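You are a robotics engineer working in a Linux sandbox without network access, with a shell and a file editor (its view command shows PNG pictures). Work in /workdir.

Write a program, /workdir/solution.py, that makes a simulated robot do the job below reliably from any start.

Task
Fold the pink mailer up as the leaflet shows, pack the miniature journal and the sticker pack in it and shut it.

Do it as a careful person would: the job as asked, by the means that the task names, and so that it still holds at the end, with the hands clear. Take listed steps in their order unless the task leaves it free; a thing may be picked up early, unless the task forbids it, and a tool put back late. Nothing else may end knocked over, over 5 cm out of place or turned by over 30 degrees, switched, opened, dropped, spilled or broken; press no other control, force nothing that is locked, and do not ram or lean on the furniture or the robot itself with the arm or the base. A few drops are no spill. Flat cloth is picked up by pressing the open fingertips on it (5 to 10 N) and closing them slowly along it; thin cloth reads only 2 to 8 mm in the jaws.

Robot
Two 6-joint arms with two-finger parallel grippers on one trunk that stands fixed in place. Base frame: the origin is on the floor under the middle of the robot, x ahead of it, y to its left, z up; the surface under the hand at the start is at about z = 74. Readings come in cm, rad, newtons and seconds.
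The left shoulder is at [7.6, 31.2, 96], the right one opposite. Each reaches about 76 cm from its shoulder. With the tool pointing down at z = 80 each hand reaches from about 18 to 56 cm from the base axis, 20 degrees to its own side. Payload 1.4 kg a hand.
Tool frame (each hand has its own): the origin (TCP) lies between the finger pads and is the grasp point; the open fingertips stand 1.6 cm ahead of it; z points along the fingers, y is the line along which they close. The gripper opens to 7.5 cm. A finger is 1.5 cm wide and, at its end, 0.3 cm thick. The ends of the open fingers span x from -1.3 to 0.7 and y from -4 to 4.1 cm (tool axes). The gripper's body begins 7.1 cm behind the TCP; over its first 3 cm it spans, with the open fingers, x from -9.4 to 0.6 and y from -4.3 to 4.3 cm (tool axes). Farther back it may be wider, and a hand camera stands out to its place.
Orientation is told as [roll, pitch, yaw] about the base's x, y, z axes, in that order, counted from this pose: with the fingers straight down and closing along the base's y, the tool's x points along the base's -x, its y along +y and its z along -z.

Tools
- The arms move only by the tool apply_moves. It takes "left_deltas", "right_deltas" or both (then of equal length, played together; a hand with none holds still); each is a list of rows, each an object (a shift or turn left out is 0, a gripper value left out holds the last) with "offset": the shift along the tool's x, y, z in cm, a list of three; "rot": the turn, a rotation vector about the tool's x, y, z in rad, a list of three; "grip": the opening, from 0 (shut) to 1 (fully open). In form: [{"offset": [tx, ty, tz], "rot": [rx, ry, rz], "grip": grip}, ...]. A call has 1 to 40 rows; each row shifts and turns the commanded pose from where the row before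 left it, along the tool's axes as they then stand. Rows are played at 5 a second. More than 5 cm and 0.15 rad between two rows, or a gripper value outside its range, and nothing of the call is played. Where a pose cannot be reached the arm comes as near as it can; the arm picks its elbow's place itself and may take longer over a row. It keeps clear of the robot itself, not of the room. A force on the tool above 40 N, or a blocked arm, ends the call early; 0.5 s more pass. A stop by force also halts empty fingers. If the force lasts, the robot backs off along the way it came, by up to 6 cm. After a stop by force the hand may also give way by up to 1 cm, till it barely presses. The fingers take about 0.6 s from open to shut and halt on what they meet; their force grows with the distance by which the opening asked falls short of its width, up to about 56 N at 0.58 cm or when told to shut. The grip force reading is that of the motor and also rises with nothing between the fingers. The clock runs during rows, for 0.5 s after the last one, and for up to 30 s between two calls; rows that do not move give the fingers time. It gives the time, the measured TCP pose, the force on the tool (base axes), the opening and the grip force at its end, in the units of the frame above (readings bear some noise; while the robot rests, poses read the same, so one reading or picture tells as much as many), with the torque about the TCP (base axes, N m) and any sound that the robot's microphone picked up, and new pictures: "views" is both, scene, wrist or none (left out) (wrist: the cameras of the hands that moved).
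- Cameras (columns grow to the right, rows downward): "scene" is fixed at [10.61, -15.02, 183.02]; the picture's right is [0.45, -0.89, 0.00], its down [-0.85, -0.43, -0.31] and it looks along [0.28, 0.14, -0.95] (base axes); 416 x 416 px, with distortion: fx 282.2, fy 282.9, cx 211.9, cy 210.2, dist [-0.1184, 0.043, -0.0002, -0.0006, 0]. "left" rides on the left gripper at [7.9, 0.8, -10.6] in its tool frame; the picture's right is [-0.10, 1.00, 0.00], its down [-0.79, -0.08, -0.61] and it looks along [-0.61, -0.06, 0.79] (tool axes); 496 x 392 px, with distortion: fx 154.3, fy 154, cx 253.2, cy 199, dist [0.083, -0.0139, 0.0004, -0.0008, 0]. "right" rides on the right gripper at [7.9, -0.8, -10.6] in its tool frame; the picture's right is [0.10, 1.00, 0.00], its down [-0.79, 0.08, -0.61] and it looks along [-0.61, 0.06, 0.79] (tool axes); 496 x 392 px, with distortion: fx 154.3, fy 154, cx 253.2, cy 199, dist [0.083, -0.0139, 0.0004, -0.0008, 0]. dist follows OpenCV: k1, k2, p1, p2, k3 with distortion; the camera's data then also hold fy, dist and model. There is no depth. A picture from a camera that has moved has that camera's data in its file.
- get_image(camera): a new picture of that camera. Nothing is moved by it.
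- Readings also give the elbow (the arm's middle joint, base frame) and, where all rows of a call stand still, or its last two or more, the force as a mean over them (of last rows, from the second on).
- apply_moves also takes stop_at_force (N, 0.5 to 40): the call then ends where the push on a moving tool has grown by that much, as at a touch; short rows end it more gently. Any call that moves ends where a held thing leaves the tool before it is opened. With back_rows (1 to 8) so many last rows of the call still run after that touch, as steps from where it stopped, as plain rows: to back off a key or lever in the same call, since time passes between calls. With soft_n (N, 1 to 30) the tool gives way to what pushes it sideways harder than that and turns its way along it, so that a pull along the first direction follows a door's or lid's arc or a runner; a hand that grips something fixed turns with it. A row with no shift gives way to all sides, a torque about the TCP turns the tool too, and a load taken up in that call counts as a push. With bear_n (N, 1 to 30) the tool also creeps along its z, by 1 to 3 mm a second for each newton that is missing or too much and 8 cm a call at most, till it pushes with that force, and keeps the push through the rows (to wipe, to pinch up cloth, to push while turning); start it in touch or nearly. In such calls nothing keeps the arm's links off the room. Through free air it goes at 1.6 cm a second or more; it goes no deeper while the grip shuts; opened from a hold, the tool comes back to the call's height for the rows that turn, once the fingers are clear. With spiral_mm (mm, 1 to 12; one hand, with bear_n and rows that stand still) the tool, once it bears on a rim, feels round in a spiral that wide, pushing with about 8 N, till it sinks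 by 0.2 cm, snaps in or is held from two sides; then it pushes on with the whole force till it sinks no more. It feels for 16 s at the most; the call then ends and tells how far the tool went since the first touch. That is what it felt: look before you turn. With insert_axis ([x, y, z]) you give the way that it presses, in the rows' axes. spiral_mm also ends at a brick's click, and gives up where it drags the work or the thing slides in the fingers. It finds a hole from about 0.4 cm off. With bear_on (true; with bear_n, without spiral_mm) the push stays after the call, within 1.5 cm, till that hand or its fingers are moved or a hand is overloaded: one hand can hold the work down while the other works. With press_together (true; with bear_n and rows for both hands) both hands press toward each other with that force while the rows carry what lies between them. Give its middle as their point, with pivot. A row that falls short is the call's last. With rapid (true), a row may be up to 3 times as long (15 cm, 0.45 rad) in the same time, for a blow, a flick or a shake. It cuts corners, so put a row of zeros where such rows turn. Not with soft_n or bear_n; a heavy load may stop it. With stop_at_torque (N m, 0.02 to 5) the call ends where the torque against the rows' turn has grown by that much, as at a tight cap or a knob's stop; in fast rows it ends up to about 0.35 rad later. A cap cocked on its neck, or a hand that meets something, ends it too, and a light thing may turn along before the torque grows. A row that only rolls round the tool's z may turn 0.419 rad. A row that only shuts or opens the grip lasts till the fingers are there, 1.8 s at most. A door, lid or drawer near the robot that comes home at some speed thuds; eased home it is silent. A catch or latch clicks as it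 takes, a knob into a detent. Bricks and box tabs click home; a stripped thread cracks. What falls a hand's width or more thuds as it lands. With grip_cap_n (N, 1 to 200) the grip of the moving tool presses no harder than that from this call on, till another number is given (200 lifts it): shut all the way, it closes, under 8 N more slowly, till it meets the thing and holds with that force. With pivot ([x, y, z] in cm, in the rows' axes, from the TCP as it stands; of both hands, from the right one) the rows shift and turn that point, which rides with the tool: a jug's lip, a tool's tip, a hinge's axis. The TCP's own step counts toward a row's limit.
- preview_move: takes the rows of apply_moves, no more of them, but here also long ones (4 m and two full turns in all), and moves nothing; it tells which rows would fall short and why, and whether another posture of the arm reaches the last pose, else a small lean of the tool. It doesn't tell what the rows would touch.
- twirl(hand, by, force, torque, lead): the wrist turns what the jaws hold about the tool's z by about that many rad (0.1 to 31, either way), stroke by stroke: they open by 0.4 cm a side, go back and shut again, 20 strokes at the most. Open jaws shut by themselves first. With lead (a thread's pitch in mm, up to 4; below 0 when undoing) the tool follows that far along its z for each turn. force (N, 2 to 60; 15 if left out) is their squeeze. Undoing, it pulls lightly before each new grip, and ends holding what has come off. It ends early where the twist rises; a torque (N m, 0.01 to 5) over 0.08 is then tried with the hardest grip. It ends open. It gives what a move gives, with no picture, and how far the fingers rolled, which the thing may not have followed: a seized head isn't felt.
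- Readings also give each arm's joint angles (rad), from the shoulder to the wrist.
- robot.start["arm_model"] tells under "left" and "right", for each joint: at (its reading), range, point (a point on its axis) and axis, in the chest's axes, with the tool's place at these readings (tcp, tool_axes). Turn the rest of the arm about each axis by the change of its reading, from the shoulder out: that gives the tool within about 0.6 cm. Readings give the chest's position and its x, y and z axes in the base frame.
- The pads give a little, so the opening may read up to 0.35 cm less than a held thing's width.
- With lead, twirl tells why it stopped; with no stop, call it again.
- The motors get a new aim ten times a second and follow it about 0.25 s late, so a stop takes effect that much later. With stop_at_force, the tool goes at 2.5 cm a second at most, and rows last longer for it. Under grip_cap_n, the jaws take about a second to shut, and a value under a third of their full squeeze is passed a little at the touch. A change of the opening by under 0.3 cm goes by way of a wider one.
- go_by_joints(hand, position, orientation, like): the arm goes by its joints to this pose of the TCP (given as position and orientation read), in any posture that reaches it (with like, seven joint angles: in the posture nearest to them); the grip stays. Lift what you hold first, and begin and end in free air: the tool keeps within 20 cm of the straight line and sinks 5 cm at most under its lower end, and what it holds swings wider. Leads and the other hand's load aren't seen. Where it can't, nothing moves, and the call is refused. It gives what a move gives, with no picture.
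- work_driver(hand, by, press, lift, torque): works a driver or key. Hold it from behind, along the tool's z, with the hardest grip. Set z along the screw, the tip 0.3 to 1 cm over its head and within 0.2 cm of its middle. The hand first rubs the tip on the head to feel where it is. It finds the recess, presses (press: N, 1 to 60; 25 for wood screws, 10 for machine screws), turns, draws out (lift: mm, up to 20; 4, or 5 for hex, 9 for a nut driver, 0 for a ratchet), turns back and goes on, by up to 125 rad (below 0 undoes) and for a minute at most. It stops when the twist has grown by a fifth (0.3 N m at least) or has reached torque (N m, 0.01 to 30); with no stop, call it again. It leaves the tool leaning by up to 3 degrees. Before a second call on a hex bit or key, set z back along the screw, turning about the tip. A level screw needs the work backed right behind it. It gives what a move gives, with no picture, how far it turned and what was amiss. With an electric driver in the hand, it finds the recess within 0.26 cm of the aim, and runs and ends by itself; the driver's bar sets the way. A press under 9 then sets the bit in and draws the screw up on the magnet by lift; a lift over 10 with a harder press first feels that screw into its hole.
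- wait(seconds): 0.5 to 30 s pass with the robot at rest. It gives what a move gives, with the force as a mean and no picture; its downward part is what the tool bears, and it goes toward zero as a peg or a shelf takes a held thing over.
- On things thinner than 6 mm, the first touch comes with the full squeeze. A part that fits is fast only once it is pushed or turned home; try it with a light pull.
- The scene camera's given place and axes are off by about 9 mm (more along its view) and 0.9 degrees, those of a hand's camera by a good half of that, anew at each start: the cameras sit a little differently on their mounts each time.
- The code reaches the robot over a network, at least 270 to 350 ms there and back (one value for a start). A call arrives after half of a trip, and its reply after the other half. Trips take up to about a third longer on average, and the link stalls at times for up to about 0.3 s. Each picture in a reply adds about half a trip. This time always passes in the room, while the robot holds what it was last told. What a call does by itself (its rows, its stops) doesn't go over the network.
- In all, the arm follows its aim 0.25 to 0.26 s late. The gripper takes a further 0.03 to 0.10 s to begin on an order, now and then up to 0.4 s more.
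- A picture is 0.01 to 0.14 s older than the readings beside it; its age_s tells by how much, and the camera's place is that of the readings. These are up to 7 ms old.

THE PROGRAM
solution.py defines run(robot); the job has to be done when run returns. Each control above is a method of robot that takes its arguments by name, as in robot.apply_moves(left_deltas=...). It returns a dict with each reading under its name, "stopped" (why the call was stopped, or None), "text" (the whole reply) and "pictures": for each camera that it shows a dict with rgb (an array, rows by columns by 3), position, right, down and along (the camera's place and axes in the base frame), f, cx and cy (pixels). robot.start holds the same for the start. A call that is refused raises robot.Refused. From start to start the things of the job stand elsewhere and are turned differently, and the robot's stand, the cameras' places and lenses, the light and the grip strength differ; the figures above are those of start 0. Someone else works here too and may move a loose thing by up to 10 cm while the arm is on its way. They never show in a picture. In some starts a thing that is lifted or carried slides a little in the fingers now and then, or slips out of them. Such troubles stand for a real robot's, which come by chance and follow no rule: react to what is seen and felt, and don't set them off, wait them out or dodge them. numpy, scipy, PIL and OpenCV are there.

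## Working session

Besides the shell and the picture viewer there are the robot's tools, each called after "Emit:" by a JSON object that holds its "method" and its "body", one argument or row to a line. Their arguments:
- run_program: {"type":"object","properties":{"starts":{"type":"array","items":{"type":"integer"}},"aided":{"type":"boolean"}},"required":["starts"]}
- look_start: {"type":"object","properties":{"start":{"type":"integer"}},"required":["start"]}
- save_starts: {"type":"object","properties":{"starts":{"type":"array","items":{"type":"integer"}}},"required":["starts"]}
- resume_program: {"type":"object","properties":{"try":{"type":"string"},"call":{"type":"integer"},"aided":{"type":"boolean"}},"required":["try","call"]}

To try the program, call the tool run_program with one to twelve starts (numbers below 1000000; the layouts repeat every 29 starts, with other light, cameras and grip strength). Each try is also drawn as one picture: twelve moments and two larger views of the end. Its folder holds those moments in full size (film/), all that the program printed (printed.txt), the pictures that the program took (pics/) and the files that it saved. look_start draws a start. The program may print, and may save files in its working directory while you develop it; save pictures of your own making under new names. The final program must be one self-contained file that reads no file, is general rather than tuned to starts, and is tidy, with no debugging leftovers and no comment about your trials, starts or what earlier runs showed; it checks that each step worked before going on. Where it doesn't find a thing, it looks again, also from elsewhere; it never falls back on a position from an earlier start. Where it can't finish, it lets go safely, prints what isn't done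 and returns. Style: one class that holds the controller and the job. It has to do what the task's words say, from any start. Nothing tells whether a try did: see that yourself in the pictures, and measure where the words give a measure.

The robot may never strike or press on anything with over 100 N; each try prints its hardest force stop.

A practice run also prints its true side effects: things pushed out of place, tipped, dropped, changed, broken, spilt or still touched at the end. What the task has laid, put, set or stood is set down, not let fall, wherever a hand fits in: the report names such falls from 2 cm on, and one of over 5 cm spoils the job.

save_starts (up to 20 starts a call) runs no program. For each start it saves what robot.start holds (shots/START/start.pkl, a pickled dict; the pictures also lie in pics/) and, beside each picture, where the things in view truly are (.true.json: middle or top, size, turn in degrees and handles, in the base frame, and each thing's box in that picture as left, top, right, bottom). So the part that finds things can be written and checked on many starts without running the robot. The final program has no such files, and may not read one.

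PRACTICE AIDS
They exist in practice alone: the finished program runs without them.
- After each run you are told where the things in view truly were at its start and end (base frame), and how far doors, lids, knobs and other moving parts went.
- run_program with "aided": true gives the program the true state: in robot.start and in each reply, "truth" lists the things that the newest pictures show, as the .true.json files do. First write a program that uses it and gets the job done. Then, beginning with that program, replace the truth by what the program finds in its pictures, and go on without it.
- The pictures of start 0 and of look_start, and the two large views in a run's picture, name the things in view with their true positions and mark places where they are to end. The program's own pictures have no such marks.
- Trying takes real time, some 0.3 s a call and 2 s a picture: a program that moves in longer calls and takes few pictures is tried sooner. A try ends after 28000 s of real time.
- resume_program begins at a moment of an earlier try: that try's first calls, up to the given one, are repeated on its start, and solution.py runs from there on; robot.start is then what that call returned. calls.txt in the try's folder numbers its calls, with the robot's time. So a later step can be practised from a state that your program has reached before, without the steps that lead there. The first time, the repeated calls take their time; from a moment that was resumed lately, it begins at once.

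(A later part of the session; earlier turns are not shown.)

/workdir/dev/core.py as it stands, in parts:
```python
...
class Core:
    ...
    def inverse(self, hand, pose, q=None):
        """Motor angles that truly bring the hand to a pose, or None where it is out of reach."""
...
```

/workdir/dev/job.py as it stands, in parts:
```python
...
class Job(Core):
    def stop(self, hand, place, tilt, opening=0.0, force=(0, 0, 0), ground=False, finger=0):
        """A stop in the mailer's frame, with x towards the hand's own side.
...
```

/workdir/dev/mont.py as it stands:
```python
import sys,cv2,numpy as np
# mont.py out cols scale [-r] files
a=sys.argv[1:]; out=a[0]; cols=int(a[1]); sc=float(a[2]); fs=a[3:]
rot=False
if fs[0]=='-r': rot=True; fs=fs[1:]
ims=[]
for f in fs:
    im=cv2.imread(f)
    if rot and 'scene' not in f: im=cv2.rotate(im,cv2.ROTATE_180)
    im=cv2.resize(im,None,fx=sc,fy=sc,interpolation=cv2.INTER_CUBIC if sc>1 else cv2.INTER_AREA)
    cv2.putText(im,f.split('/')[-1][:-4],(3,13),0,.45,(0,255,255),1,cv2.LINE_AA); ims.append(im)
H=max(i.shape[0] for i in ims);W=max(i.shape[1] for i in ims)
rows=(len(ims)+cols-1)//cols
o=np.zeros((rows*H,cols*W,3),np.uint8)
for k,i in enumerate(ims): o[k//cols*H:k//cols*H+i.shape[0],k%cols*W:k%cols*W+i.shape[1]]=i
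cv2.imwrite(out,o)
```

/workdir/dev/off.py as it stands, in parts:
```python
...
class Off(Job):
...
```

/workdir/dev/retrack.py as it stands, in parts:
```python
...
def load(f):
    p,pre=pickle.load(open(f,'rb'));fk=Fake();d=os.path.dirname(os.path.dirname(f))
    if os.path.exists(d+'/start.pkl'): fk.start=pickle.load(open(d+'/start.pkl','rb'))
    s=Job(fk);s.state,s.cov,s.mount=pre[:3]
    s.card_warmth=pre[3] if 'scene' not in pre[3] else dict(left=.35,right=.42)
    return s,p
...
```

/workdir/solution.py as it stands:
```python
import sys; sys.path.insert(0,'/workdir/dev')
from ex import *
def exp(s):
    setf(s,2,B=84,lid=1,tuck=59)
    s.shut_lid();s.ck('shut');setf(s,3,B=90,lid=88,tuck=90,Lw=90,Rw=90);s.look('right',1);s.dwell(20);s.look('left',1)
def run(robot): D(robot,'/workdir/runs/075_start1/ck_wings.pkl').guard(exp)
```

```bash
cd /workdir; sed -n 248,325p dev/core.py; cat dev/off.py dev/plan.py dev/retrack.py
```

```text
                    self.sent[hand] = self.forward(hand, self.aim[hand])[:2]
                if "left the tool" not in reason or self.carrying:
                    for hand in idle if self.now["stopped"] else tracks:
                        self.anchor(hand)
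                    raise Trouble(f"a move ended early ({reason})")
                tracks, done = {**tracks, **idle}, min(first + int(re.search(r"row (\d+)", reason)[1]), count - 1)

    def lead(self, hand):
        """How far the motors must be told beyond their aim, against friction, weight and play."""
        load = self.gravity(hand, self.aim[hand])
        scale, bias = self.servo[hand].T
        drag = (JOINT_DRAG + JOINT_DRAG_PER_LOAD * np.abs(load)) * scale - self.state[ARM[hand]][12:18]
        push = self.force[hand] @ self.forward(hand, self.aim[hand])[2][:3] / 100 / JOINT_STIFFNESS
        return drag * self.heading[hand] + JOINT_BIAS_PER_LOAD * load + bias + self.trim[hand] + push

    def learn_servo(self, hand):
        """Refines each joint's friction and bias by what a move through free air has left."""
        drag = (JOINT_DRAG + JOINT_DRAG_PER_LOAD * np.abs(self.gravity(hand, self.aim[hand]))) * self.heading[hand]
        for j in np.flatnonzero(np.abs(self.heading[hand]) > 0.99):
            h, cov = np.array([drag[j], 1]), self.servo_cov[hand][j] + np.diag([0, 0.0004 ** 2])
            gain = cov @ h / (h @ cov @ h + JOINT_SCATTER[j] ** 2)
            self.servo[hand][j] += gain * np.clip(self.joint_miss(hand)[j] + self.trim[hand][j], -0.015, 0.015)
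            self.servo_cov[hand][j] = cov - np.outer(gain, h @ cov)

    def joint_miss(self, hand):
        return self.aim[hand] - self.state[ARM[hand]][12:18] * self.heading[hand] - self.joints(hand)

    def felt(self, hand):
        """The force that the fingertips exert, by how far the joints give."""
        weights = 1 / (JOINT_SCATTER * JOINT_STIFFNESS)
        levers = self.forward(hand, self.aim[hand])[2][:3].T / 100 * weights[:, None]
        return self.force[hand] + np.linalg.lstsq(levers, (self.joint_miss(hand) + self.trim[hand]) / JOINT_SCATTER, rcond=None)[0]

    def row(self, hand, q, opening, force):
        self.heading[hand] = np.clip(self.heading[hand] + (q - self.aim[hand]) / 0.005, -1, 1)
        self.trim[hand] *= np.exp(-np.abs(q - self.aim[hand]) / 0.05)
        self.aim[hand], self.opening[hand], self.force[hand] = q, opening, force
        (tip0, R0), (tip1, R1) = self.sent[hand], self.forward(hand, q + self.lead(hand))[:2]
        offset, rot = R0.T @ (tip1 - R1 @ TIP - tip0) + TIP, turn_of(R0.T @ R1)
        excess = max(1, np.linalg.norm(offset) / 4.8, np.linalg.norm(rot) / 0.145)
        offset, rot = np.round(offset / excess, 2), np.round(rot / excess, 3)
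        self.behind[hand] = excess > 1
        self.sent[hand] = tip0 + R0 @ (offset - TIP + turn(rot) @ TIP), R0 @ turn(rot)
        return dict(offset=offset.tolist(), rot=rot.tolist(), grip=float(np.clip(opening / FULL_OPENING, 0, 1)))

    def anchor(self, hand):
        """Tells the arm its pose anew, as rows only add to a command that a stop leaves unknown."""
        tip, R = self.sent[hand]
        orientation = Rotation.from_matrix(R @ np.diag([-1.0, 1, -1])).as_euler("xyz")
        self.now = self.robot.go_by_joints(hand=hand, position=(tip - R @ TIP).tolist(), orientation=orientation.tolist(),
                                           like=list(self.now[hand + "_joint angles"]))

    def line_track(self, hand, stops, step):
        """Rows that lead the fingertips in straight lines through the stops."""
        last, q, track = Stop(*self.aimed(hand), self.opening[hand], self.force[hand]), self.aim[hand], []
        for stop in stops:
            stop = stop._replace(opening=last.opening) if stop.opening is None else stop
            shift, twist = stop.place - last.place, turn_of(last.axes.T @ stop.axes)
            count = int(max(1, np.ceil(np.linalg.norm(shift) / step), np.ceil(np.linalg.norm(twist) / 0.075)))
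            for u in np.arange(1, count + 1) / count:
                q = self.inverse(hand, (last.place + shift * u, last.axes @ turn(twist * u)), q)
                if q is None:
                    raise Trouble(f"the {hand} hand cannot reach {np.round(stop.place, 1)}")
                track.append((q, last.opening + (stop.opening - last.opening) * u, last.force + (stop.force - last.force) * u))
            last = stop
        return track

    def joint_track(self, hand, stop):
        goal = self.inverse(hand, stop)
        if goal is None:
            goal = self.inverse(hand, stop, [0.5, 0.6, 1.6, 0.6, 1.57, 0])
        if goal is None:
            raise Trouble(f"the {hand} hand cannot reach {np.round(stop.place, 1)}")
        start, opening = self.aim[hand], self.opening[hand] if stop.opening is None else stop.opening
        rates = [self.forward(hand, start + (goal - start) * u)[2] @ (goal - start) for u in np.linspace(0, 1, 5)]
        need = max(max(np.linalg.norm(rate[:3]) / 3.0, np.linalg.norm(rate[3:]) / 0.1) for rate in rates)
        shares = np.cumsum([0.4] + [1] * int(np.ceil(need)) + [0.5, 0.2, 0.05])
        return [(start + (goal - start) * share, opening, np.zeros(3)) for share in shares / shares[-1]]
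"""Offline previewer: perfect tracking, clearance of the hands to panels, table and each other."""
import os
os.environ['OMP_NUM_THREADS']='1';os.environ['OPENBLAS_NUM_THREADS']='1'
import sys,pickle;sys.path.insert(0,'/workdir/dev')
from job import *
from scipy.spatial import ConvexHull
np.set_printoptions(precision=2,suppress=True,linewidth=200);A=np.array;rad=np.radians
class Fake:
    Refused=RuntimeError
    def __init__(s,n=1): s.start=pickle.load(open(f'/workdir/shots/{n}/start.pkl','rb'))
def sect(z,x0,t): return [[x,y,z] for x in (x0,.68) for y in (0,t)]
F1=A(sect(1.6,-.5,.165)+sect(-1.07,-3.2,.63))-TIP;F2=A(sect(-1.07,-3.2,.63)+sect(-5.2,-9.4,2.3)+sect(-7,-9.4,2.3))-TIP
BODY=A([[x,y,z] for x in(-9.4,.6) for y in(-5,5) for z in(-6.5,-10)])-TIP
EQ=[ConvexHull(p).equations for p in (F1,F2,BODY)]
def seg(P,a,b):
    a,b=A(a,float),A(b,float);u=np.clip((P-a)@(b-a)/((b-a)@(b-a)),0,1);return np.linalg.norm(P-a-u[:,None]*(b-a),axis=1)
class Off(Job):
    def __init__(s,x=39,y=0,yaw=-90):
        s.aim=None;Job.__init__(s,Fake());s.state[:120]=0;s.state[BOX]=[x,y,74,0,0,rad(yaw)];s.log=[]
        g=np.mgrid[-25:25:.3,-15:30:.3].reshape(2,-1).T;o=s.panel_map[((g[:,1]+15)*20+.5).astype(int),((g[:,0]+25)*20+.5).astype(int)]
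        s.pts=np.r_[np.c_[g[o>=0],np.full((o>=0).sum(),.1)],s.edge_points];s.own=np.r_[o[o>=0],s.edge_owners]
    def joints(s,h): return s.aim[h] if s.aim else Job.joints(s,h)
    def width(s,h): return s.opening[h]
    def set(s,**k):
        for n,a in k.items():
            n={'F':'front','B':'back','lid':'lid','tuck':'tuck'}.get(n) or {'L':'left ','R':'right '}[n[0]]+dict(fe='front ear',be='back ear',o='outer',t='top',i='inner',w='wing')[n[1:]]
            s.state[FOLDS.start+NAMES.index(n)-1]=rad(a)
    def caps(s,h,q):
        tip,R,J,fr=s.forward(h,q);T=lambda p:tip+R@(A(p)-TIP);sg=.8 if h=='left' else -.8
        return dict(cyl=(T([-4.45,0,-12]),fr[4][0]-J[3:,4]*((fr[4][0]-fr[5][0])@J[3:,4]),3.1),cam=(T([9,sg,-12.3]),T([9.6,sg,-13]),2.2),stalk=(T([-2,0,-13]),T([9,sg,-13]),.7),
            motor=(fr[4][0],fr[4][0]-2.5*J[3:,4],3.3),link=(fr[3][0],fr[4][0],3),fore=(fr[2][0],fr[3][0],3.5))
    def dist(s,h,q,w,P):
        tip,R=s.forward(h,q)[:2];L=(P-tip)@R;M=L.copy();M[:,1]=np.abs(M[:,1])-w/2
        d={n:(V@e[:,:3].T+e[:,3]).max(1) for n,V,e in zip(('tip','fing','body'),(M,M,L),EQ)}
        d.update({n:seg(P,a,b)-r for n,(a,b,r) in s.caps(h,q).items()});return d
    def cloud(s,h,q,w):
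        tip,R=s.forward(h,q)[:2];f=np.r_[F1,F2]+[0,w/2,0];L=np.r_[f,f*[1,-1,1],BODY,(BODY+np.roll(BODY,2,0))/2,(BODY+np.roll(BODY,4,0))/2]
        P=[tip+L@R.T];r=[0*L[:,0]];n=['finger']*2*len(f)+['body']*24
        for k,(a,b,c) in s.caps(h,q).items(): P.append(np.linspace(a,b,4));r.append([c]*4);n+=[k]*4
        return np.concatenate(P),np.concatenate(r),n
    def check(s,h,stop,label='',near=1.0,quiet=False):
        q=s.solve(h,stop,s.aim[h]);
        if q is None or not(0<q[2]<3.1): q=s.solve(h,stop,[.5*SIDE[h],.6,1.6,.6,1.57,0])
        if q is None:
            if not quiet: print(label,h[0],'NO IK')
            return None
        lim=s.chain[h]['range'];m=np.minimum(q-lim[:,0],lim[:,1]-q);s.aim[h]=q
        if stop.opening is not None: s.opening[h]=stop.opening
        t,R=s.panel_poses();P=np.einsum('nij,nj->ni',R[s.own],s.pts)+t[s.own];d=s.dist(h,q,s.opening[h],P);out=[];D=A(list(d.values()))
        for i,n in enumerate(NAMES):
            e=D[:,s.own==i].min(1)
            if e.min()<near: out.append(f"{n}:{list(d)[e.argmin()]} {e.min():.1f}")
        C,r,n=s.cloud(h,q,s.opening[h]);z=C[:,2]-r-74;k=np.argmin(z+99*(A(n)=='finger'))
        if z[k]<2.5: out.append(f'TABLE:{n[k]} {z[k]:.1f}')
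        if z[A(n)=='finger'].min()<0: out.append(f"TABLE:finger {z[A(n)=='finger'].min():.1f}")
        o=OTHER[h];e={k:(v-r).min() for k,v in s.dist(o,s.aim[o],s.opening[o],C).items()};k=min(e,key=e.get)
        if e[k]<3: out.append(f'OTHER:{k} {e[k]:.1f}')
        x=(C[:,0]-r)[A(n)!='fore']
        if x.min()<15: out.append(f'x {n[x.argmin()]} {x.min():.0f}')
        if m.min()<.15: out.append(f'JOINT{m.argmin()} {m.min():.2f}')
        if not quiet: print(label,h[0],s.in_box(stop)[0].round(1),'|',', '.join(out))
        return m.min()
"""Offline choice of hand tilts along a path, by clearance."""
from off import *
import itertools
def cloud_of(s,cfgs,base):
    P,O=[],[]
    for c in cfgs:
        s.state[FOLDS]=0;s.set(**{**base,**c});t,R=s.panel_poses();k=np.r_[np.arange(0,len(s.pts)-len(s.edge_points),11),np.arange(len(s.pts)-len(s.edge_points),len(s.pts))]
        P.append(np.einsum('nij,nj->ni',R[s.own[k]],s.pts[k])+t[s.own[k]]);O.append(s.own[k])
    P,O=np.concatenate(P),np.concatenate(O);_,k=np.unique(P.round(1),axis=0,return_index=True);return P[k],O[k]
def clear(s,h,st,P,O,target,other=True):
    q=s.solve(h,st,s.seed)
    if q is None or not(0<q[2]<3.1) or abs(q[5])>2.1 or abs(q[4]-1.57)>1.6: q=s.solve(h,st,[.5*SIDE[h],.6,1.6,.6,1.57,0])
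    if q is None: return -9,'ik'
    lim=s.chain[h]['range'];m=np.minimum(q-lim[:,0],lim[:,1]-q);m[2]=min(m[2],q[2]-.25);m[4]=min(m[4],1.5-abs(q[4]-1.57))
    if m.min()<0: return -9,f'joint{m.argmin()}'
    s.seed=q;w=st.opening;out={f'joint{m.argmin()}':(m.min()-.06)*10}
    d=s.dist(h,q,w,P);D=A(list(d.values()));e=D.min(0);L=(P-st.place)@st.axes;L[:,1]=np.abs(L[:,1])-w/2;rho=np.linalg.norm(L,axis=1)
    tg=np.isin(O,[NAMES.index(n) for n in target]);e=np.where(tg,np.where(rho>1.8,(e+.3)*np.maximum(1,5/np.maximum(rho,.1)),9),e);k=e.argmin();out[NAMES[O[k]]+':'+list(d)[D[:,k].argmin()]]=e[k]
    C,r,n=s.cloud(h,q,w);n=A(n);z=C[:,2]-r-74;far=np.linalg.norm(C-st.place,axis=1)>6;out['table']=z[far].min()
    out['plate']=np.maximum(C[:,0]-r-15,C[:,2]-r-96)[n!='fore'].min()
    if other: o=OTHER[h];out['other']=min((v-r).min() for v in s.dist(o,s.aim[o],s.opening[o],C).values())-2.5
    c=s.caps(h,q);out['self']=min(seg(A(c['cam'][:2]),*c[k][:2]).min()-c[k][2]-2.2 for k in('fore','link'))
    k=min(out,key=out.get);return out[k],k
def plan(s,h,way,base,inward=range(-10,81,10),forward=range(-20,61,10),spin=range(-80,121,20),lam=.001,cap=2.5,other=True):
    "way: (label, tilt->stop, configs, target panels)"
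    G=A(list(itertools.product(inward,forward,spin)),float);Q=Rotation.from_matrix([s.stop(h,[0,0,0],g).axes for g in G]).as_quat()
    T=lam*np.degrees(2*np.arccos(np.clip(np.abs(Q@Q.T),0,1)))**2;acc=None;back=[];res=[];s.seed=A([.5*SIDE[h],.6,1.6,.6,1.57,0])
    for label,f,cfgs,target in way:
        P,O=cloud_of(s,cfgs,base);k=np.linalg.norm(P-f(G[0]).place,axis=1)<24;r=[clear(s,h,f(g),P[k],O[k],target,other) for g in G];res.append(r)
        c=np.maximum(cap-A([a for a,_ in r]),0)**3
        if acc is None: acc=c
        else: M=acc[:,None]+T;back.append(M.argmin(0));acc=M.min(0)+c
    k=[acc.argmin()]
    for b in back[::-1]: k.append(b[k[-1]])
    for (label,*_),i,r in zip(way,k[::-1],res): print(label,G[i].astype(int),f'{r[i][0]:.1f}',r[i][1],f'(best {max(a for a,_ in r):.1f})')
def verify(s,h,way,base,other=True,below=2.5):
    s.seed=A([.5*SIDE[h],.6,1.6,.6,1.57,0]);o=[]
    for label,st,cfgs,target in way:
        c,k=clear(s,h,st,*cloud_of(s,cfgs,base),target,other)
        if c<below: o.append(f'{label}: {c:.1f} {k}')
    print(' | '.join(o))
class Dry(Off):
    "Runs job methods offline; reports the least clearance of each move."
    def __init__(s,*a,**k):
        Off.__init__(s,*a,**k);s.cfg=[{}];s.base={};s.ignore=[];s.below=1.5;s.now=dict(s.now);s.touch=['floor']
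    def scene(s,ignore=(),cfg=({},),**base): s.base.update(base);s.cfg=cfg;s.ignore=list(ignore)
    def play(s,tracks,**k):
        import traceback
        P,O=cloud_of(s,s.cfg,s.base);keep=~np.isin(O,[NAMES.index(n) for n in s.ignore]);P,O=P[keep],O[keep]
        for h,tr in tracks.items():
            worst={}
            for i,(q,w,f) in enumerate(tr):
                s.aim[h],s.opening[h],s.force[h]=q,w,f;s.seed=q
                if i%2==0 or i==len(tr)-1:
                    st=Stop(*s.forward(h,q)[:2],w);c,n=clear(s,h,st,P,O,s.touch)
                    if c<worst.get(n,(s.below,))[0]: worst[n]=(c,s.in_box(st)[0].round(1))
            if worst: print('/'.join(f'{f.name}:{f.lineno}' for f in traceback.extract_stack()[:-2] if f.name not in('move','grip','swing'))[-45:],h[0],' | '.join(f'{n} {c:.1f} @{p}' for n,(c,p) in worst.items()))
    def width(s,h): return max(s.opening[h],.2)
    def nop(s,*a,**k): pass
    st=tr=est=track=snap=see=ck=dwell=settle=learn_servo=say=nop
"retrack.py files: replays saved tracking problems"
import sys;sys.path.insert(0,'/workdir/dev')
from off import *
import re,time,dbg
def load(f):
    p,pre=pickle.load(open(f,'rb'));fk=Fake();d=os.path.dirname(os.path.dirname(f))
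    if os.path.exists(d+'/start.pkl'): fk.start=pickle.load(open(d+'/start.pkl','rb'))
    s=Job(fk);s.state,s.cov,s.mount=pre[:3]
    s.card_warmth=pre[3] if 'scene' not in pre[3] else dict(left=.35,right=.42)
    return s,p
def draw(s,p,state):
    im=cv2.resize(p['rgb'][...,::-1],None,fx=2,fy=2,interpolation=cv2.INTER_CUBIC);im=(255*(im/255)**.75).astype(np.uint8)
    cam=s.camera(p,state);poses,P,_,_=s.edge_geometry(state,cam[0]);uv,ok=project(p,cam,P);ok&=s.first_hit(poses,cam[0],P-cam[0])[1]>.97
    for u in uv[ok]: cv2.circle(im,tuple(int(a) for a in u*2+1),1,(255,255,0),-1)
    for u in p.get('found',[]): cv2.circle(im,tuple(int(a) for a in u*2+1),2,(0,255,0),-1)
    return cv2.rotate(im,cv2.ROTATE_180)
def show(T,n=2,k=1):
    T=T+[0*T[0]]*(-len(T)%n);cv2.imwrite('/workdir/view/a.png',cv2.resize(np.vstack([np.hstack(T[i:i+n]) for i in range(0,len(T),n)]),None,fx=k,fy=k,interpolation=cv2.INTER_AREA))
if __name__=='__main__':
  T=[]
  for f in sys.argv[1:]:
    s,p=load(f);t=time.time();r=s.track(p,(24,12,7,4,3));n=int(f[-8:-4]);L=open(f[:-11]+'log.txt').read()
    tr=re.search(rf'\[{n}\] +TRUE (.*)',L);tr=re.sub(r' (F|Lbe|Lfe|Lo|Lt|Li|Rbe|Rfe|Ro|Rt|Ri)=\d+','',tr[1]) if tr else ''
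    print(f[5:8],n,p['hand'][0],f'{r:.2f}',s.state[BOX][:3]-[.34,-.07,0],np.degrees(s.state[BOX][5]).round(1),' '.join(f'{k}={s.fold(dbg.FULL[k]):.0f}' for k in('B','lid','tuck','Lw','Rw')),'|',tr,f'{time.time()-t:.1f}s');T.append(draw(s,p,p['state']))
  show(T[:6],3,.6)
```

```bash
cd /workdir; for r in 039 040 042 043 050 051 052 063 065 066 073 074 075; do echo "=== $r"; cat runs/${r}_start1/solution.py | tail -n +3; done
```

```text
=== 039
I=np.interp
def exp(s):
    assert s.scoop_side('left') or s.say('again') or s.scoop_side('left',.5,5) or s.scoop_side('left',-.5,8)
    s.tr();s.ck('scooped');s.crank_front();s.tr();s.ck('cranked');assert ang(s,'F')[0]>5
    h='left';s.move(h,s.reaching(h,[24,10,3],(55,0,0)),s.reaching(h,[17,17.4,2.2],(58,0,0)),step=2.5);s.see('lid','left');s.move(h,s.behind_lid(18),s.behind_lid(24));s.st(h);s.tr()
    s.rise('right',3);s.tr();s.press('right',[3,-4],(38,15,90),25,above=3);s.tr();sync(s);s.ck('under');assert ang(s,'B')[0]>5
    for a in (35,50,65,80,95,106): s.move(h,s.behind_lid(a,.25));s.st(h,a);s.tr()
    s.move(h,*[s.behind_lid(a) for a in (90,75,60,50)]);s.rise('right',3);s.tr();sync(s);s.press('right',[14,-2],(50,0,0),25,above=3);s.ck('half')
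    for a in (65,80,95,110,125,140,152,160): s.move(h,s.behind_lid(a,I(a,[55,106],[0,.25])));s.st(h,a);s.tr()
    s.see('bover','left','right');s.move(h,*[s.behind_lid(a) for a in (150,135,120,105,90,75,65)],s.reaching(h,[18,12,12],(55,0,0)));s.rise('right',9);sync(s);s.see('back','left','right');s.ck('back')
def run(robot): D(robot,'/workdir/runs/034_start1/ck_hold.pkl').guard(exp)
=== 040
I=np.interp
def exp(s):
    s.crank_front();s.tr();sync(s);s.ck('cranked');assert ang(s,'F')[0]>5
    h='left';at=lambda x,z,w,f=10:s.stop(h,[x,18.8,z],(55,f,0),w,finger=1)
    s.move(h,s.reaching(h,[25,10,3],(55,0,0),3),at(16.5,2,4),step=2.5);s.move(h,at(16,.7,4));s.see('lid','left')
    s.move(h,at(12,.7,4),at(11.5,2.5,4),at(11.2,3.6,2),at(11.2,4,0));s.grip(h,0);s.st(h);s.tr();assert s.width(h)>.08
    s.rise('right',3);s.tr();s.press('right',[4,-4],(40,0,0),25,above=3);s.tr();sync(s);s.ck('under')
    def arc(a,w=0,x=11.2,z=1.7):
        st=s.stop(h,[x,19.3,z],(55,0,0),w,[0,0,1]);return s.turned(st,5.9,a)._replace(axes=s.turned(st,5.9,I(a,[10,95],[10,75])).axes)
    for a in (20,35,50,65,80,95): s.move(h,arc(a));s.st(h,a);s.tr()
    s.see('b95','right')
    s.move(h,*[arc(a) for a in (80,65,50)],arc(45,2),arc(45,3,16,4));s.rise('right',3);s.tr();sync(s);s.see('bhalf');s.ck('half')
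def run(robot): D(robot,'/workdir/runs/039_start1/ck_scooped.pkl').guard(exp)
=== 042
I=np.interp
def exp(s):
    h='left';s.press('right',[1.5,1.2],(31,3,0),28,above=3)
    st=s.before_front(10,0,1);s.swing({h:s.stop(h,[14,-2,12],(20,10,40))});s.swing({h:st._replace(place=st.place+4*Z)});s.move(h,st,s.before_front(10,0,.2),s.before_front(10));s.st(h);s.tr()
    s.move('right',s.stop('right',[1.5,1.2,CARD],(31,3,0),0,[0,-5,-28],True))
    for aa in ((15,20,28),(36,45),(55,65),(78,90),(102,115),(126,137),(145,)): s.move(h,*map(s.before_front,aa),step=.5);s.st(h,aa[-1]);s.tr();assert ang(s,'F')[0]>15
    s.see('fover','right');s.move(h,*[s.before_front(a,0) for a in (137,120,100,80,70)],s.before_front(70,0,1));s.rise(h,12);s.rise('right',8);s.tr();sync(s);s.ck('front')
    s.swing({h:s.stop(h,[18,0,12],(45,0,0))});s.press('right',[13.5,-3],(50,0,0),28,above=5)
    s.move(h,s.reaching(h,[19,15,9],(60,0,0)),s.reaching(h,[18,18,4],(62,0,0)),s.behind_lid(18),s.behind_lid(30),step=2);s.st(h);s.tr()
    for a in (45,60,75,90,105,120,132,142): s.move(h,s.behind_lid(a,I(a,[33,80,140],[0,.25,.4])));s.st(h,a);s.tr()
    s.see('bover','right');s.move(h,*[s.behind_lid(a) for a in (135,120,105,90,75,62)],s.reaching(h,[18,12,12],(55,0,0)),step=2);s.rise('right',9);s.swing({h:s.stop(h,[18,0,12],(35,0,0))});s.see('back','left','right');sync(s);s.ck('back')
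def run(robot): D(robot,'/workdir/runs/040_start1/ck_half.pkl').guard(exp)
=== 043
I=np.interp
def exp(s):
    h='left';s.press('right',[1.5,1.2],(31,3,0),28,-3,above=3)
    st=s.before_front(45,0,1);s.move(h,st._replace(place=st.place+4*Z),st,step=2)
    for T in (0,0,5,25):
        s.move(h,*[s.before_front(a,I(a,[50,100],[0,1])) for a in (55,70,85,100,112,124,135)]);s.st(h);s.tr()
        if T: s.now=s.robot.wait(seconds=T);s.st(h);s.tr()
        s.move(h,*[s.before_front(a,0) for a in (130,115,100,80,60,50)]);s.tr(T)
    s.rise(h,12);s.rise('right',8);s.tr();sync(s);s.ck('front')
def run(robot): D(robot,'/workdir/runs/042_start1/ck_front.pkl').guard(exp)
=== 050
I=np.interp
def exp(s):
    h='left'
    s.swing({h:s.stop(h,[18,0,12],(45,0,0))});s.press('right',[13.5,-3],(50,0,0),28,above=5)
    s.move(h,s.reaching(h,[19,15,9],(60,0,0)),s.reaching(h,[18,18,4],(62,0,0)),s.behind_lid(18),s.behind_lid(30),step=2)
    s.move(h,*[s.behind_lid(a,I(a,[33,80,140],[0,.2,.28])) for a in (45,60,75,90,105,120,132,140,147)],step=1.5);s.dwell(10);s.st(h);s.see('b','right')
    s.move(h,*[s.behind_lid(a) for a in (135,120,105,90,75,66)],s.reaching(h,[18,12,12],(55,0,0)),step=2);s.rise('right',9);s.swing({h:s.stop(h,[18,0,12],(35,0,0))});s.tr();sync(s);s.ck('back')
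    for h in HANDS[::-1]:
        o=OTHER[h];s.hold_front(o);s.st(o);s.tr();sync(s)
        s.fold_ear(h,-1);s.tr();s.fold_ear(h,1);s.move(h,s.stop(h,[17,0,7],(45,10,0)),step=2.5)
        if h=='right': s.let_go(o);s.swing({o:s.stop(o,[17,-2,10],(35,10,0))});s.rise(h,11)
        s.tr();sync(s);s.ck('ears'+h)
    s.crease_side(h);s.see('c');s.ck('creased')
def run(robot): D(robot,'/workdir/runs/043_start1/ck_front.pkl').guard(exp)
=== 051
I=np.interp
def exp(s):
    h='left';o='right';s.hold_front(o);s.st(o);s.tr();sync(s)
    s.fold_ear(h,-1);s.tr();s.fold_ear(h,1);s.tr();sync(s);s.ck('ears');assert ang(s,'Lw')[0]<30
    s.crease_side(h);s.ck('creased');s.raise_outer(h);s.tr();s.ck('outer')
    s.move(h,s.stop(h,[19,-1,8],(55,0,0)),step=2.5);s.stand_back(h);s.ck('stood');s.see('c')
def run(robot): D(robot,'/workdir/runs/050_start1/ck_earsright.pkl').guard(exp)
=== 052
I=np.interp
def exp(s):
    h='left';o='right';s.stand_back(h);s.ck('stood')
    at=lambda x,z:s.stop(h,[x,-1.5,z],(55,0,0,20),ground=True)
    s.move(h,at(24,6),at(23.5,.2),step=2.5);s.move(h,at(20.6,.2),at(20,1.5));s.st(h);s.tr()
    for k in s.ROLL:
        s.move(h,s.rolling(h,*k),step=.6);s.st(h,k[0]);s.tr()
    s.see('a',h);s.ck('tent')
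    for z,w in ((1.4,.9),(.7,.75)):
        s.move(h,s.stop(h,[9.48,-1.5,z],(0,0,0,20),w),step=.3);s.st(h,w);s.tr()
    s.grip(h,0);s.st(h);s.see('b',h);s.grip(h,2.5);s.tr();s.ck('sq')
    s.rise(h,9);s.see('rolled');s.ck('rolled')
def run(robot): D(robot,'/workdir/runs/051_start1/ck_ears.pkl').guard(exp)
=== 063
def lag(s,h):
    p,R=s.read_pose(h);q,S=s.sent[h];s.say('lag',np.linalg.norm(p-R@TIP-q+S@TIP),np.linalg.norm(turn_of(R.T@S)))
def exp(s):
    h='left';o='right'
    def at(y,z,sw,w,f=0): return s.stop(h,[9.48,y,z],(-2,0,0,sw),w,-f*Z)
    s.grip(h,0,grip_cap_n=200);s.st(h);s.tr();lag(s,h)
    s.grip(h,0,grip_cap_n=3);s.st(h);s.tr();s.dwell(1);s.tr();s.say(s.now.get('heard'))
    s.grip(h,1.6,grip_cap_n=200);s.st(h);s.tr();lag(s,h)
    s.move(h,at(2.5,1.7,52,1.6,0),at(1,2,35,1.6,0),step=.3);s.st(h);s.tr();s.ck('clicked')
    s.move(h,at(1,2,35,5),at(0,9,35,5));s.tr();s.let_go(o);s.tr();s.dwell(20);s.see('a');s.ck('left')
def run(robot): D(robot,'/workdir/runs/061_start1/ck_f90.pkl').guard(exp)
=== 065
def exp(s):
    h='left';o='right'
    hold=lambda w,f=0: s.on_wall(h,w,f,0,2.5,30)
    s.clear_wing(o)
    s.move(h,hold(0,2),s.tipped(hold(0,2),h,7));s.tr()
    def under(): s.tr();s.move(h,hold(0,2),hold(0,14));s.tr()
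    s.roll_side(o,under);s.ck('tent')
    s.say(s.seat_tabs(o));s.tr();s.ck('tray')
def run(robot): D(robot,'/workdir/runs/064_start1/ck_ear.pkl').guard(exp)
=== 066
def exp(s):
    h='left';o='right';sync(s)
    def rep(l):
        p,R=s.in_box(s.where(o));s.say(l,p,'sweep %.1f'%np.degrees(np.arctan2(R[1,2],-R[2,2])),(s.box_pose()[1].T@s.felt(o)).round(1))
    for sw,y,zs in ((42,4.3,(2.4,1.8,1.2,.7)),(50,4.3,(3,2.4,1.8,1.2,.7)),(58,4.3,(4.2,3.6,3,2.4,1.8)),(50,1,(3,2.4,1.8,1.2,.7))):
        s.move(o,s.on_wall(o,3,0,y,5,sw))
        for z in zs: s.move(o,s.on_wall(o,3,0,y,z,sw),step=.3);rep((sw,y,z))
        s.move(o,s.on_wall(o,3,0,y,5,sw))
    s.move(o,s.on_wall(o,3,0,0,8,45),s.stop(o,[20,3,8],(0,0,0,65)))
    for z in (6,5,4,3,2): s.move(o,s.stop(o,[20,3,z],(0,0,0,65)),step=.4);rep(z)
    s.move(o,s.stop(o,[15,-3,12],(20,10,0)));s.let_go(h);s.move(h,s.stop(h,[15,-3,12],(20,10,0)));s.see('a');s.ck('free')
def run(robot): D(robot,'/workdir/runs/065_start1/ck_tray.pkl').guard(exp)
=== 073
def exp(s):
    setf(s,**TRAY);setf(s,3,B=86);setf(s,4,lid=0,Lw=0,Rw=0);setf(s,2,tuck=0)
    if hasattr(s,'overlay'): cheat(s);s.scene=lambda *a,**k:0;sc=s.scene;del s.scene
    else: sc=s.scene
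    s.look('left',1);s.hold_front('left');s.tr()
    s.hold_tuck('right');s.crease_tuck('right');sc(['left wing'],tuck=58);s.steady_lid('right');s.let_go('left');s.move('left',s.stop('left',[18,-7,10],(30,5,60)),step=2.5);s.look('left',1);s.ck('creased')
    s.fold_wing('left');sc([],Lw=90);s.leave_tuck('right');s.look('left',1)
    s.hold_tuck('left');s.state[BOX][[0,1,5]]=39,0,-np.pi/2;s.steady_lid('left');s.look('right',1);sc(['right wing']);s.fold_wing('right');sc([],Rw=90);s.leave_tuck('left');s.look('left',1);s.ck('wings')
    if hasattr(s,'overlay'):
      h='left'
      for lag,step in ((0,.4),(0,2.5),(.44,2.5),(.9,2.5)):
        core.JOINT_LAG[3:]=lag
        s.move(h,s.stop(h,[22,-4,11],(0,0,90)),step=2);s.settle(h);s.move(h,s.stop(h,[22,-4,-1.5],(0,0,90)),step=step);s.st(h,(lag,step))
def run(robot): D(robot,'/workdir/runs/066_start1/ck_free.pkl').guard(exp)
=== 074
def exp(s):
    setf(s,2,B=84,lid=1,tuck=59)
    s.move('left',s.stop('left',[21,4,9],(50,0,0)),s.brace('left',17,2.5),s.brace('left',gap=1),step=2);s.move('left',s.brace('left'));s.settle('left');s.st('left');s.tr();s.ck('braced')
    h='right';rc=lambda *k,**o:s.round_corner(h,*k,**o)
    up=rc(-5,59,20,0,1.5,.8);up=up._replace(place=up.place+3*Z)
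    s.swing({h:s.stop(h,[17,1,22],(25,25,60),5)})
    s.move(h,up,step=2);s.move(h,rc(-5,59,20,0,1.2,.8));s.see('pre')
    for k in ((-5,59,20,0,1),(-4,75,20,.8,.5),(5,90,20,1,.3),(25,97,25,1),(45,105,32,1)):
        if k[0]>0: setf(s,2,B=91 if k[0]>10 else 87)
        s.move_both({h:[rc(*k)],'left':[s.brace('left',force=np.interp(k[0],[0,45],[0,2.5]))]},step=.5);s.st(h,k);s.st('left');s.tr()
    s.ck('lean45');s.see('45')
    for k in ((56,111,38,1),(64,111,42,1),(71,108,45,1)):
        s.move(h,rc(*k),step=.5);s.st(h,k);s.st('left');s.see(k[0])
    s.ck('lean71')
def run(robot): D(robot,'/workdir/runs/073_start1/ck_wings.pkl').guard(exp)
=== 075
def exp(s):
    cheat(s);s.fold_wing('left');s.leave_tuck('right');s.look('left',1)
    s.hold_tuck('left');s.state[BOX][[0,1,5]]=39,0,-np.pi/2;s.steady_lid('left');s.look('right',1);s.fold_wing('right');s.leave_tuck('left');s.look('left',1);s.ck('wings')
    setf(s,2,B=84,lid=1,tuck=59)
    s.move('left',s.stop('left',[21,4,9],(50,0,0)),s.brace('left',17,2.5),s.brace('left',gap=1),step=2);s.move('left',s.brace('left'));s.settle('left');s.st('left');s.tr();s.ck('braced')
    h='right';rc=lambda *k,**o:s.round_corner(h,*k,**o)
    up=rc(-5,59,20,0,1.5,.8);up=up._replace(place=up.place+3*Z)
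    s.swing({h:s.stop(h,[17,1,22],(25,25,60),5)})
    s.move(h,up,step=2);s.move(h,rc(-5,59,20,0,1.2,.8))
    for k in ((-5,59,20,0,1),(-4,75,20,.8,.5),(5,90,20,1,.3),(25,97,25,1),(45,105,32,1)):
        if k[0]>0: setf(s,2,B=91 if k[0]>10 else 87)
        s.move_both({h:[rc(*k)],'left':[s.brace('left',force=np.interp(k[0],[0,45],[0,2.5]))]},step=.5);s.st(h,k);s.st('left');s.tr()
    s.ck('lean45');s.see('45')
    for k in ((56,111,38,1),(64,111,42,1),(71,108,45,1)):
        s.move(h,rc(*k),step=.5);s.st(h,k);s.st('left');s.see(k[0])
    s.ck('lean71')
def run(robot): D(robot,'/workdir/runs/073_start1/ck_creased.pkl').guard(exp)
```

View /workdir/start0/pics/000_scene.png

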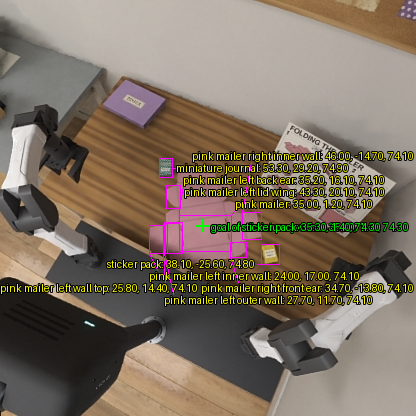

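```bash
cd /workdir; cat dev/tops.py; sed -n 325,345p dev/core.py; python3 - <<'E'
import pickle,json,glob,numpy as np
np.set_printoptions(precision=0,suppress=True)
print(glob.glob('shots/1/*'),glob.glob('shots/1/pics/*'))
for n in range(29):
    d=pickle.load(open(f'shots/{n}/start.pkl','rb'))
    T={}
    for f in glob.glob(f'shots/{n}/pics/*.true.json'):
        j=json.load(open(f)); j=j if isinstance(j,list) else j.get('things',j)
        for t in j: T[t['name']]=t
    def g(k):
        t=[v for a,v in T.items() if a==k or (k in a and k!='pink mailer')]
        return f"({t[0]['centre'][0]:.0f},{t[0]['centre'][1]:.0f},{t[0]['yaw']:.0f})" if t else '-'
    print(n,'M',g('pink mailer'),'J',g('miniature journal'),'P',g('sticker pack'),'Lf',g('leaflet'),'L',np.array(d['left_position']),'R',np.array(d['right_position']),[a for a in T if not any(k in a for k in('mailer','journal','sticker','leaflet'))])
E
```

```text
import sys; sys.path.insert(0,'dev')
from core import *
import pickle
T=[]
for i in range(30):
    st=pickle.load(open(f'shots/{i}/start.pkl','rb'));p=st['pictures']['scene']
    X,Y=np.meshgrid(np.arange(95,10,-.5),np.arange(65,-65,-.5),indexing='ij');P=np.stack([X,Y,0*X+74],-1)
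    uv,ok=project(p,Core.given_camera(p),P);im=(sample(p['rgb'],uv)*ok[...,None]).astype(np.uint8)[...,::-1].copy()
    for x in (20,30,40,70):
        for y in range(-60,61,10): cv2.circle(im,((65-y)*2,(95-x)*2),1,(0,255,0) if y else (255,255,0),-1)
    cv2.putText(im,str(i),(2,14),0,.5,(0,255,255),2);T.append(im)
cv2.imwrite('view/a.png',np.vstack([np.hstack(T[k:k+6]) for k in range(0,30,6)]))
        return [(start + (goal - start) * share, opening, np.zeros(3)) for share in shares / shares[-1]]

    def move(self, hand, *stops, step=1.0, **options):
        self.play({hand: self.line_track(hand, stops, step)}, **options)

    def move_both(self, stops, step=1.0, **options):
        self.play({hand: self.line_track(hand, own, step) for hand, own in stops.items()}, **options)

    def swing(self, stops, **options):
        self.play({hand: self.joint_track(hand, stop) for hand, stop in stops.items()}, **options)
        for hand in stops:
            self.learn_servo(hand)

    def grip(self, hand, opening, **options):
        self.play({hand: [(self.aim[hand], opening, self.force[hand])] * 2}, **options)

    def settle(self, *hands, tolerance=0.15):
        """Takes out what the joints' friction has left of a move."""
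        for _ in range(4):
            late = {}
            for hand in hands:
['shots/1/start.pkl', 'shots/1/pics'] ['shots/1/pics/000_scene.png', 'shots/1/pics/000_left.json', 'shots/1/pics/000_left.png', 'shots/1/pics/000_scene.json', 'shots/1/pics/000_scene.true.json', 'shots/1/pics/000_right.true.json', 'shots/1/pics/000_right.png', 'shots/1/pics/000_left.true.json', 'shots/1/pics/000_right.json']
0 M (35,1,-55) J (53,29,120) P (38,-26,-54) Lf - L [ 26.  47. 102.] R [ 27. -45. 102.] []
1 M (38,-1,-84) J (32,42,28) P (27,-28,44) Lf - L [35. 18. 95.] R [ 31. -13.  95.] []
2 M (40,-1,38) J (44,32,25) P (52,-25,-94) Lf - L [32. 53. 95.] R [ 27. -46.  98.] []
3 M (48,-3,-8) J (41,36,-58) P (59,-34,-29) Lf - L [ 30.  13. 100.] R [ 32. -53.  95.] []
4 M (38,-8,-89) J (33,30,143) P (36,-40,162) Lf - L [27.  6. 95.] R [ 29. -15. 101.] []
5 M (47,11,-126) J (48,37,79) P (68,-16,175) Lf - L [22. 50. 97.] R [ 29. -42.  95.] []
6 M (44,9,-65) J (37,38,145) P (56,-27,17) Lf - L [ 32.  23. 100.] R [32. -8. 95.] []
7 M (51,8,8) J (36,47,131) P (40,-10,88) Lf - L [38. 26. 95.] R [ 30. -41.  99.] []
8 M (43,-7,56) J (36,23,67) P (34,-38,1) Lf - L [ 26.   7. 101.] R [ 31. -25. 101.] []
9 M (49,-10,-124) J (43,18,102) P (44,-37,-142) Lf - L [27.  4. 95.] R [ 29. -16. 101.] []
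10 M (35,4,-87) J (28,41,121) P (44,-25,-48) Lf - L [ 32.  23. 100.] R [27. -5. 95.] []
11 M (45,-7,-102) J (50,32,38) P (61,-34,35) Lf - L [28. 44. 99.] R [ 25. -48.  98.] []
12 M (41,10,-76) J (53,38,105) P (46,-18,0) Lf - L [27. 58. 95.] R [27. -4. 95.] []
13 M (43,13,-58) J (42,52,-90) P (41,-17,-162) Lf - L [ 32.  24. 100.] R [27. -3. 95.] []
14 M (38,7,-105) J (36,39,61) P (45,-34,-111) Lf (72,-35,-101) L [29. 56. 95.] R [ 35. -49.  95.] []
15 M (40,8,-101) J (52,36,58) P (27,-25,143) Lf - L [28. 57. 95.] R [27. -4. 95.] []
16 M (52,6,137) J (45,38,140) P (40,-33,-20) Lf - L [35. 19. 95.] R [ 34. -50.  95.] []
17 M (50,16,-136) J (53,42,81) P (45,-13,104) Lf - L [25. 59. 95.] R [27. -1. 95.] []
18 M (48,-2,-162) J (35,40,84) P (42,-37,4) Lf - L [26. 46. 97.] R [ 29. -17. 101.] []
19 M (47,-4,-127) J (33,26,-7) P (45,-48,-153) Lf - L [31. 10. 95.] R [ 36. -27.  95.] []
20 M (42,11,-149) J (30,33,-1) P (35,-18,173) Lf - L [30. 26. 95.] R [27. -3. 95.] []
21 M (48,-1,-55) J (49,38,-69) P (37,-28,-89) Lf - L [ 26.  47. 100.] R [ 31. -11.  95.] []
22 M (35,-17,-53) J (40,19,-74) P (28,-38,-175) Lf - L [27. -1. 95.] R [ 29. -26.  99.] []
23 M (52,2,8) J (32,47,40) P (43,-36,7) Lf - L [ 30.  15. 100.] R [ 31. -11.  95.] []
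24 M (47,14,-157) J (44,36,-124) P (41,-27,163) Lf - L [27. 58. 95.] R [27. -3. 95.] []
25 M (48,12,-173) J (42,31,-128) P (37,-22,-98) Lf - L [35. 27. 95.] R [27. -4. 95.] []
26 M (45,-1,-56) J (42,27,132) P (56,-33,163) Lf - L [33. 51. 95.] R [ 32. -53.  95.] []
27 M (44,-6,-54) J (38,28,101) P (37,-34,58) Lf - L [ 25.  10. 102.] R [ 35. -18.  95.] []
28 M (45,2,-83) J (44,45,-84) P (32,-39,-132) Lf - L [25. 47. 97.] R [ 31. -11.  98.] []
```

```bash
cd /workdir; python3 dev/tops.py
```

```text
(no output)
```

View /workdir/view/a.png

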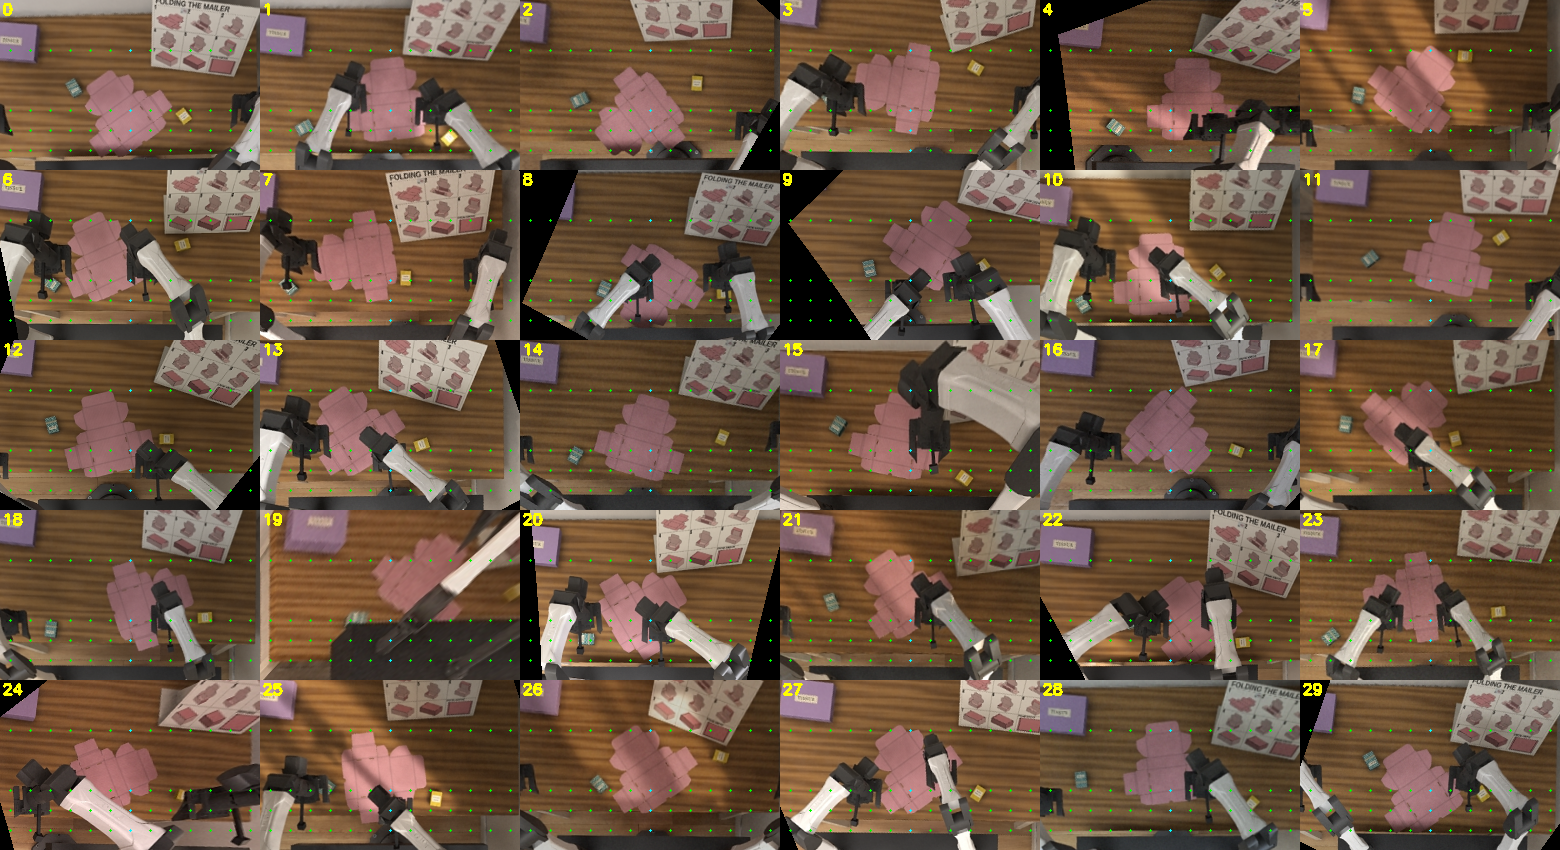

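```bash
cd /workdir; ls runs/013_start1/ov | head -20; python3 dev/mont.py view/a.png 3 0.5 $(ls runs/013_start1/ov/*.jpg | head -3); cat > /tmp/r.py <<'E'
import sys;sys.path.insert(0,'/workdir/dev')
from off import *
s=Off()
print(s.chain['left']['range'], s.chain['left']['point'],s.chain['left']['tip'])
for h in ('left',):
  for tilt in ((0,-10,0),(0,0,0),(20,0,0),(35,0,0),(20,10,0)):
    for x,y in ((36,20),(42,20),(48,20),(42,10),(42,0),(48,10),(42,35),(48,35)):
        zs=[z for z in range(5,50) if (q:=s.inverse(h,s.stop(h,[y,x-39,z],tilt),[-.5,.6,1.6,.6,1.57,0])) is not None and q[2]>.4]
        print(tilt,(x,y),max(zs) if zs else None,end=' | ')
    print()
E
python3 /tmp/r.py
```

```text
0008.pkl
0008l_trk.jpg
0010.pkl
0010l_trk.jpg
0012.pkl
0012l_trk.jpg
0014.pkl
0014l_trk.jpg
0016.pkl
0016l_trk.jpg
0018.pkl
0018l_trk.jpg
0020.pkl
0020l_trk.jpg
0022.pkl
0022l_trk.jpg
0024.pkl
0024l_trk.jpg
0026.pkl
0026l_trk.jpg
[[-2.58  3.02]
 [-1.54  2.06]
 [ 0.03  3.05]
 [-1.54  1.54]
 [ 0.03  3.11]
 [-2.06  2.06]] [[  6.02  30.    91.92]
 [  7.9   29.32  96.01]
 [ 15.95  26.39 120.98]
 [ 39.61  17.82 119.22]
 [ 43.38  16.45 111.85]
 [ 39.7   17.82 108.29]] [35.36 17.96 93.55]
(0, -10, 0) (36, 20) 19 | (0, -10, 0) (42, 20) 15 | (0, -10, 0) (48, 20) 6 | (0, -10, 0) (42, 10) 11 | (0, -10, 0) (42, 0) None | (0, -10, 0) (48, 10) None | (0, -10, 0) (42, 35) 16 | (0, -10, 0) (48, 35) 8 | 
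(0, 0, 0) (36, 20) 24 | (0, 0, 0) (42, 20) 21 | (0, 0, 0) (48, 20) 16 | (0, 0, 0) (42, 10) 19 | (0, 0, 0) (42, 0) 12 | (0, 0, 0) (48, 10) 11 | (0, 0, 0) (42, 35) 22 | (0, 0, 0) (48, 35) 17 | 
(20, 0, 0) (36, 20) 27 | (20, 0, 0) (42, 20) 24 | (20, 0, 0) (48, 20) 19 | (20, 0, 0) (42, 10) 25 | (20, 0, 0) (42, 0) 23 | (20, 0, 0) (48, 10) 19 | (20, 0, 0) (42, 35) 20 | (20, 0, 0) (48, 35) 14 | 
(35, 0, 0) (36, 20) 28 | (35, 0, 0) (42, 20) 25 | (35, 0, 0) (48, 20) 20 | (35, 0, 0) (42, 10) 29 | (35, 0, 0) (42, 0) 30 | (35, 0, 0) (48, 10) 23 | (35, 0, 0) (42, 35) 16 | (35, 0, 0) (48, 35) 10 | 
(20, 10, 0) (36, 20) 32 | (20, 10, 0) (42, 20) 30 | (20, 10, 0) (48, 20) 26 | (20, 10, 0) (42, 10) 30 | (20, 10, 0) (42, 0) 28 | (20, 10, 0) (48, 10) 26 | (20, 10, 0) (42, 35) 25 | (20, 10, 0) (48, 35) 22 | 
```

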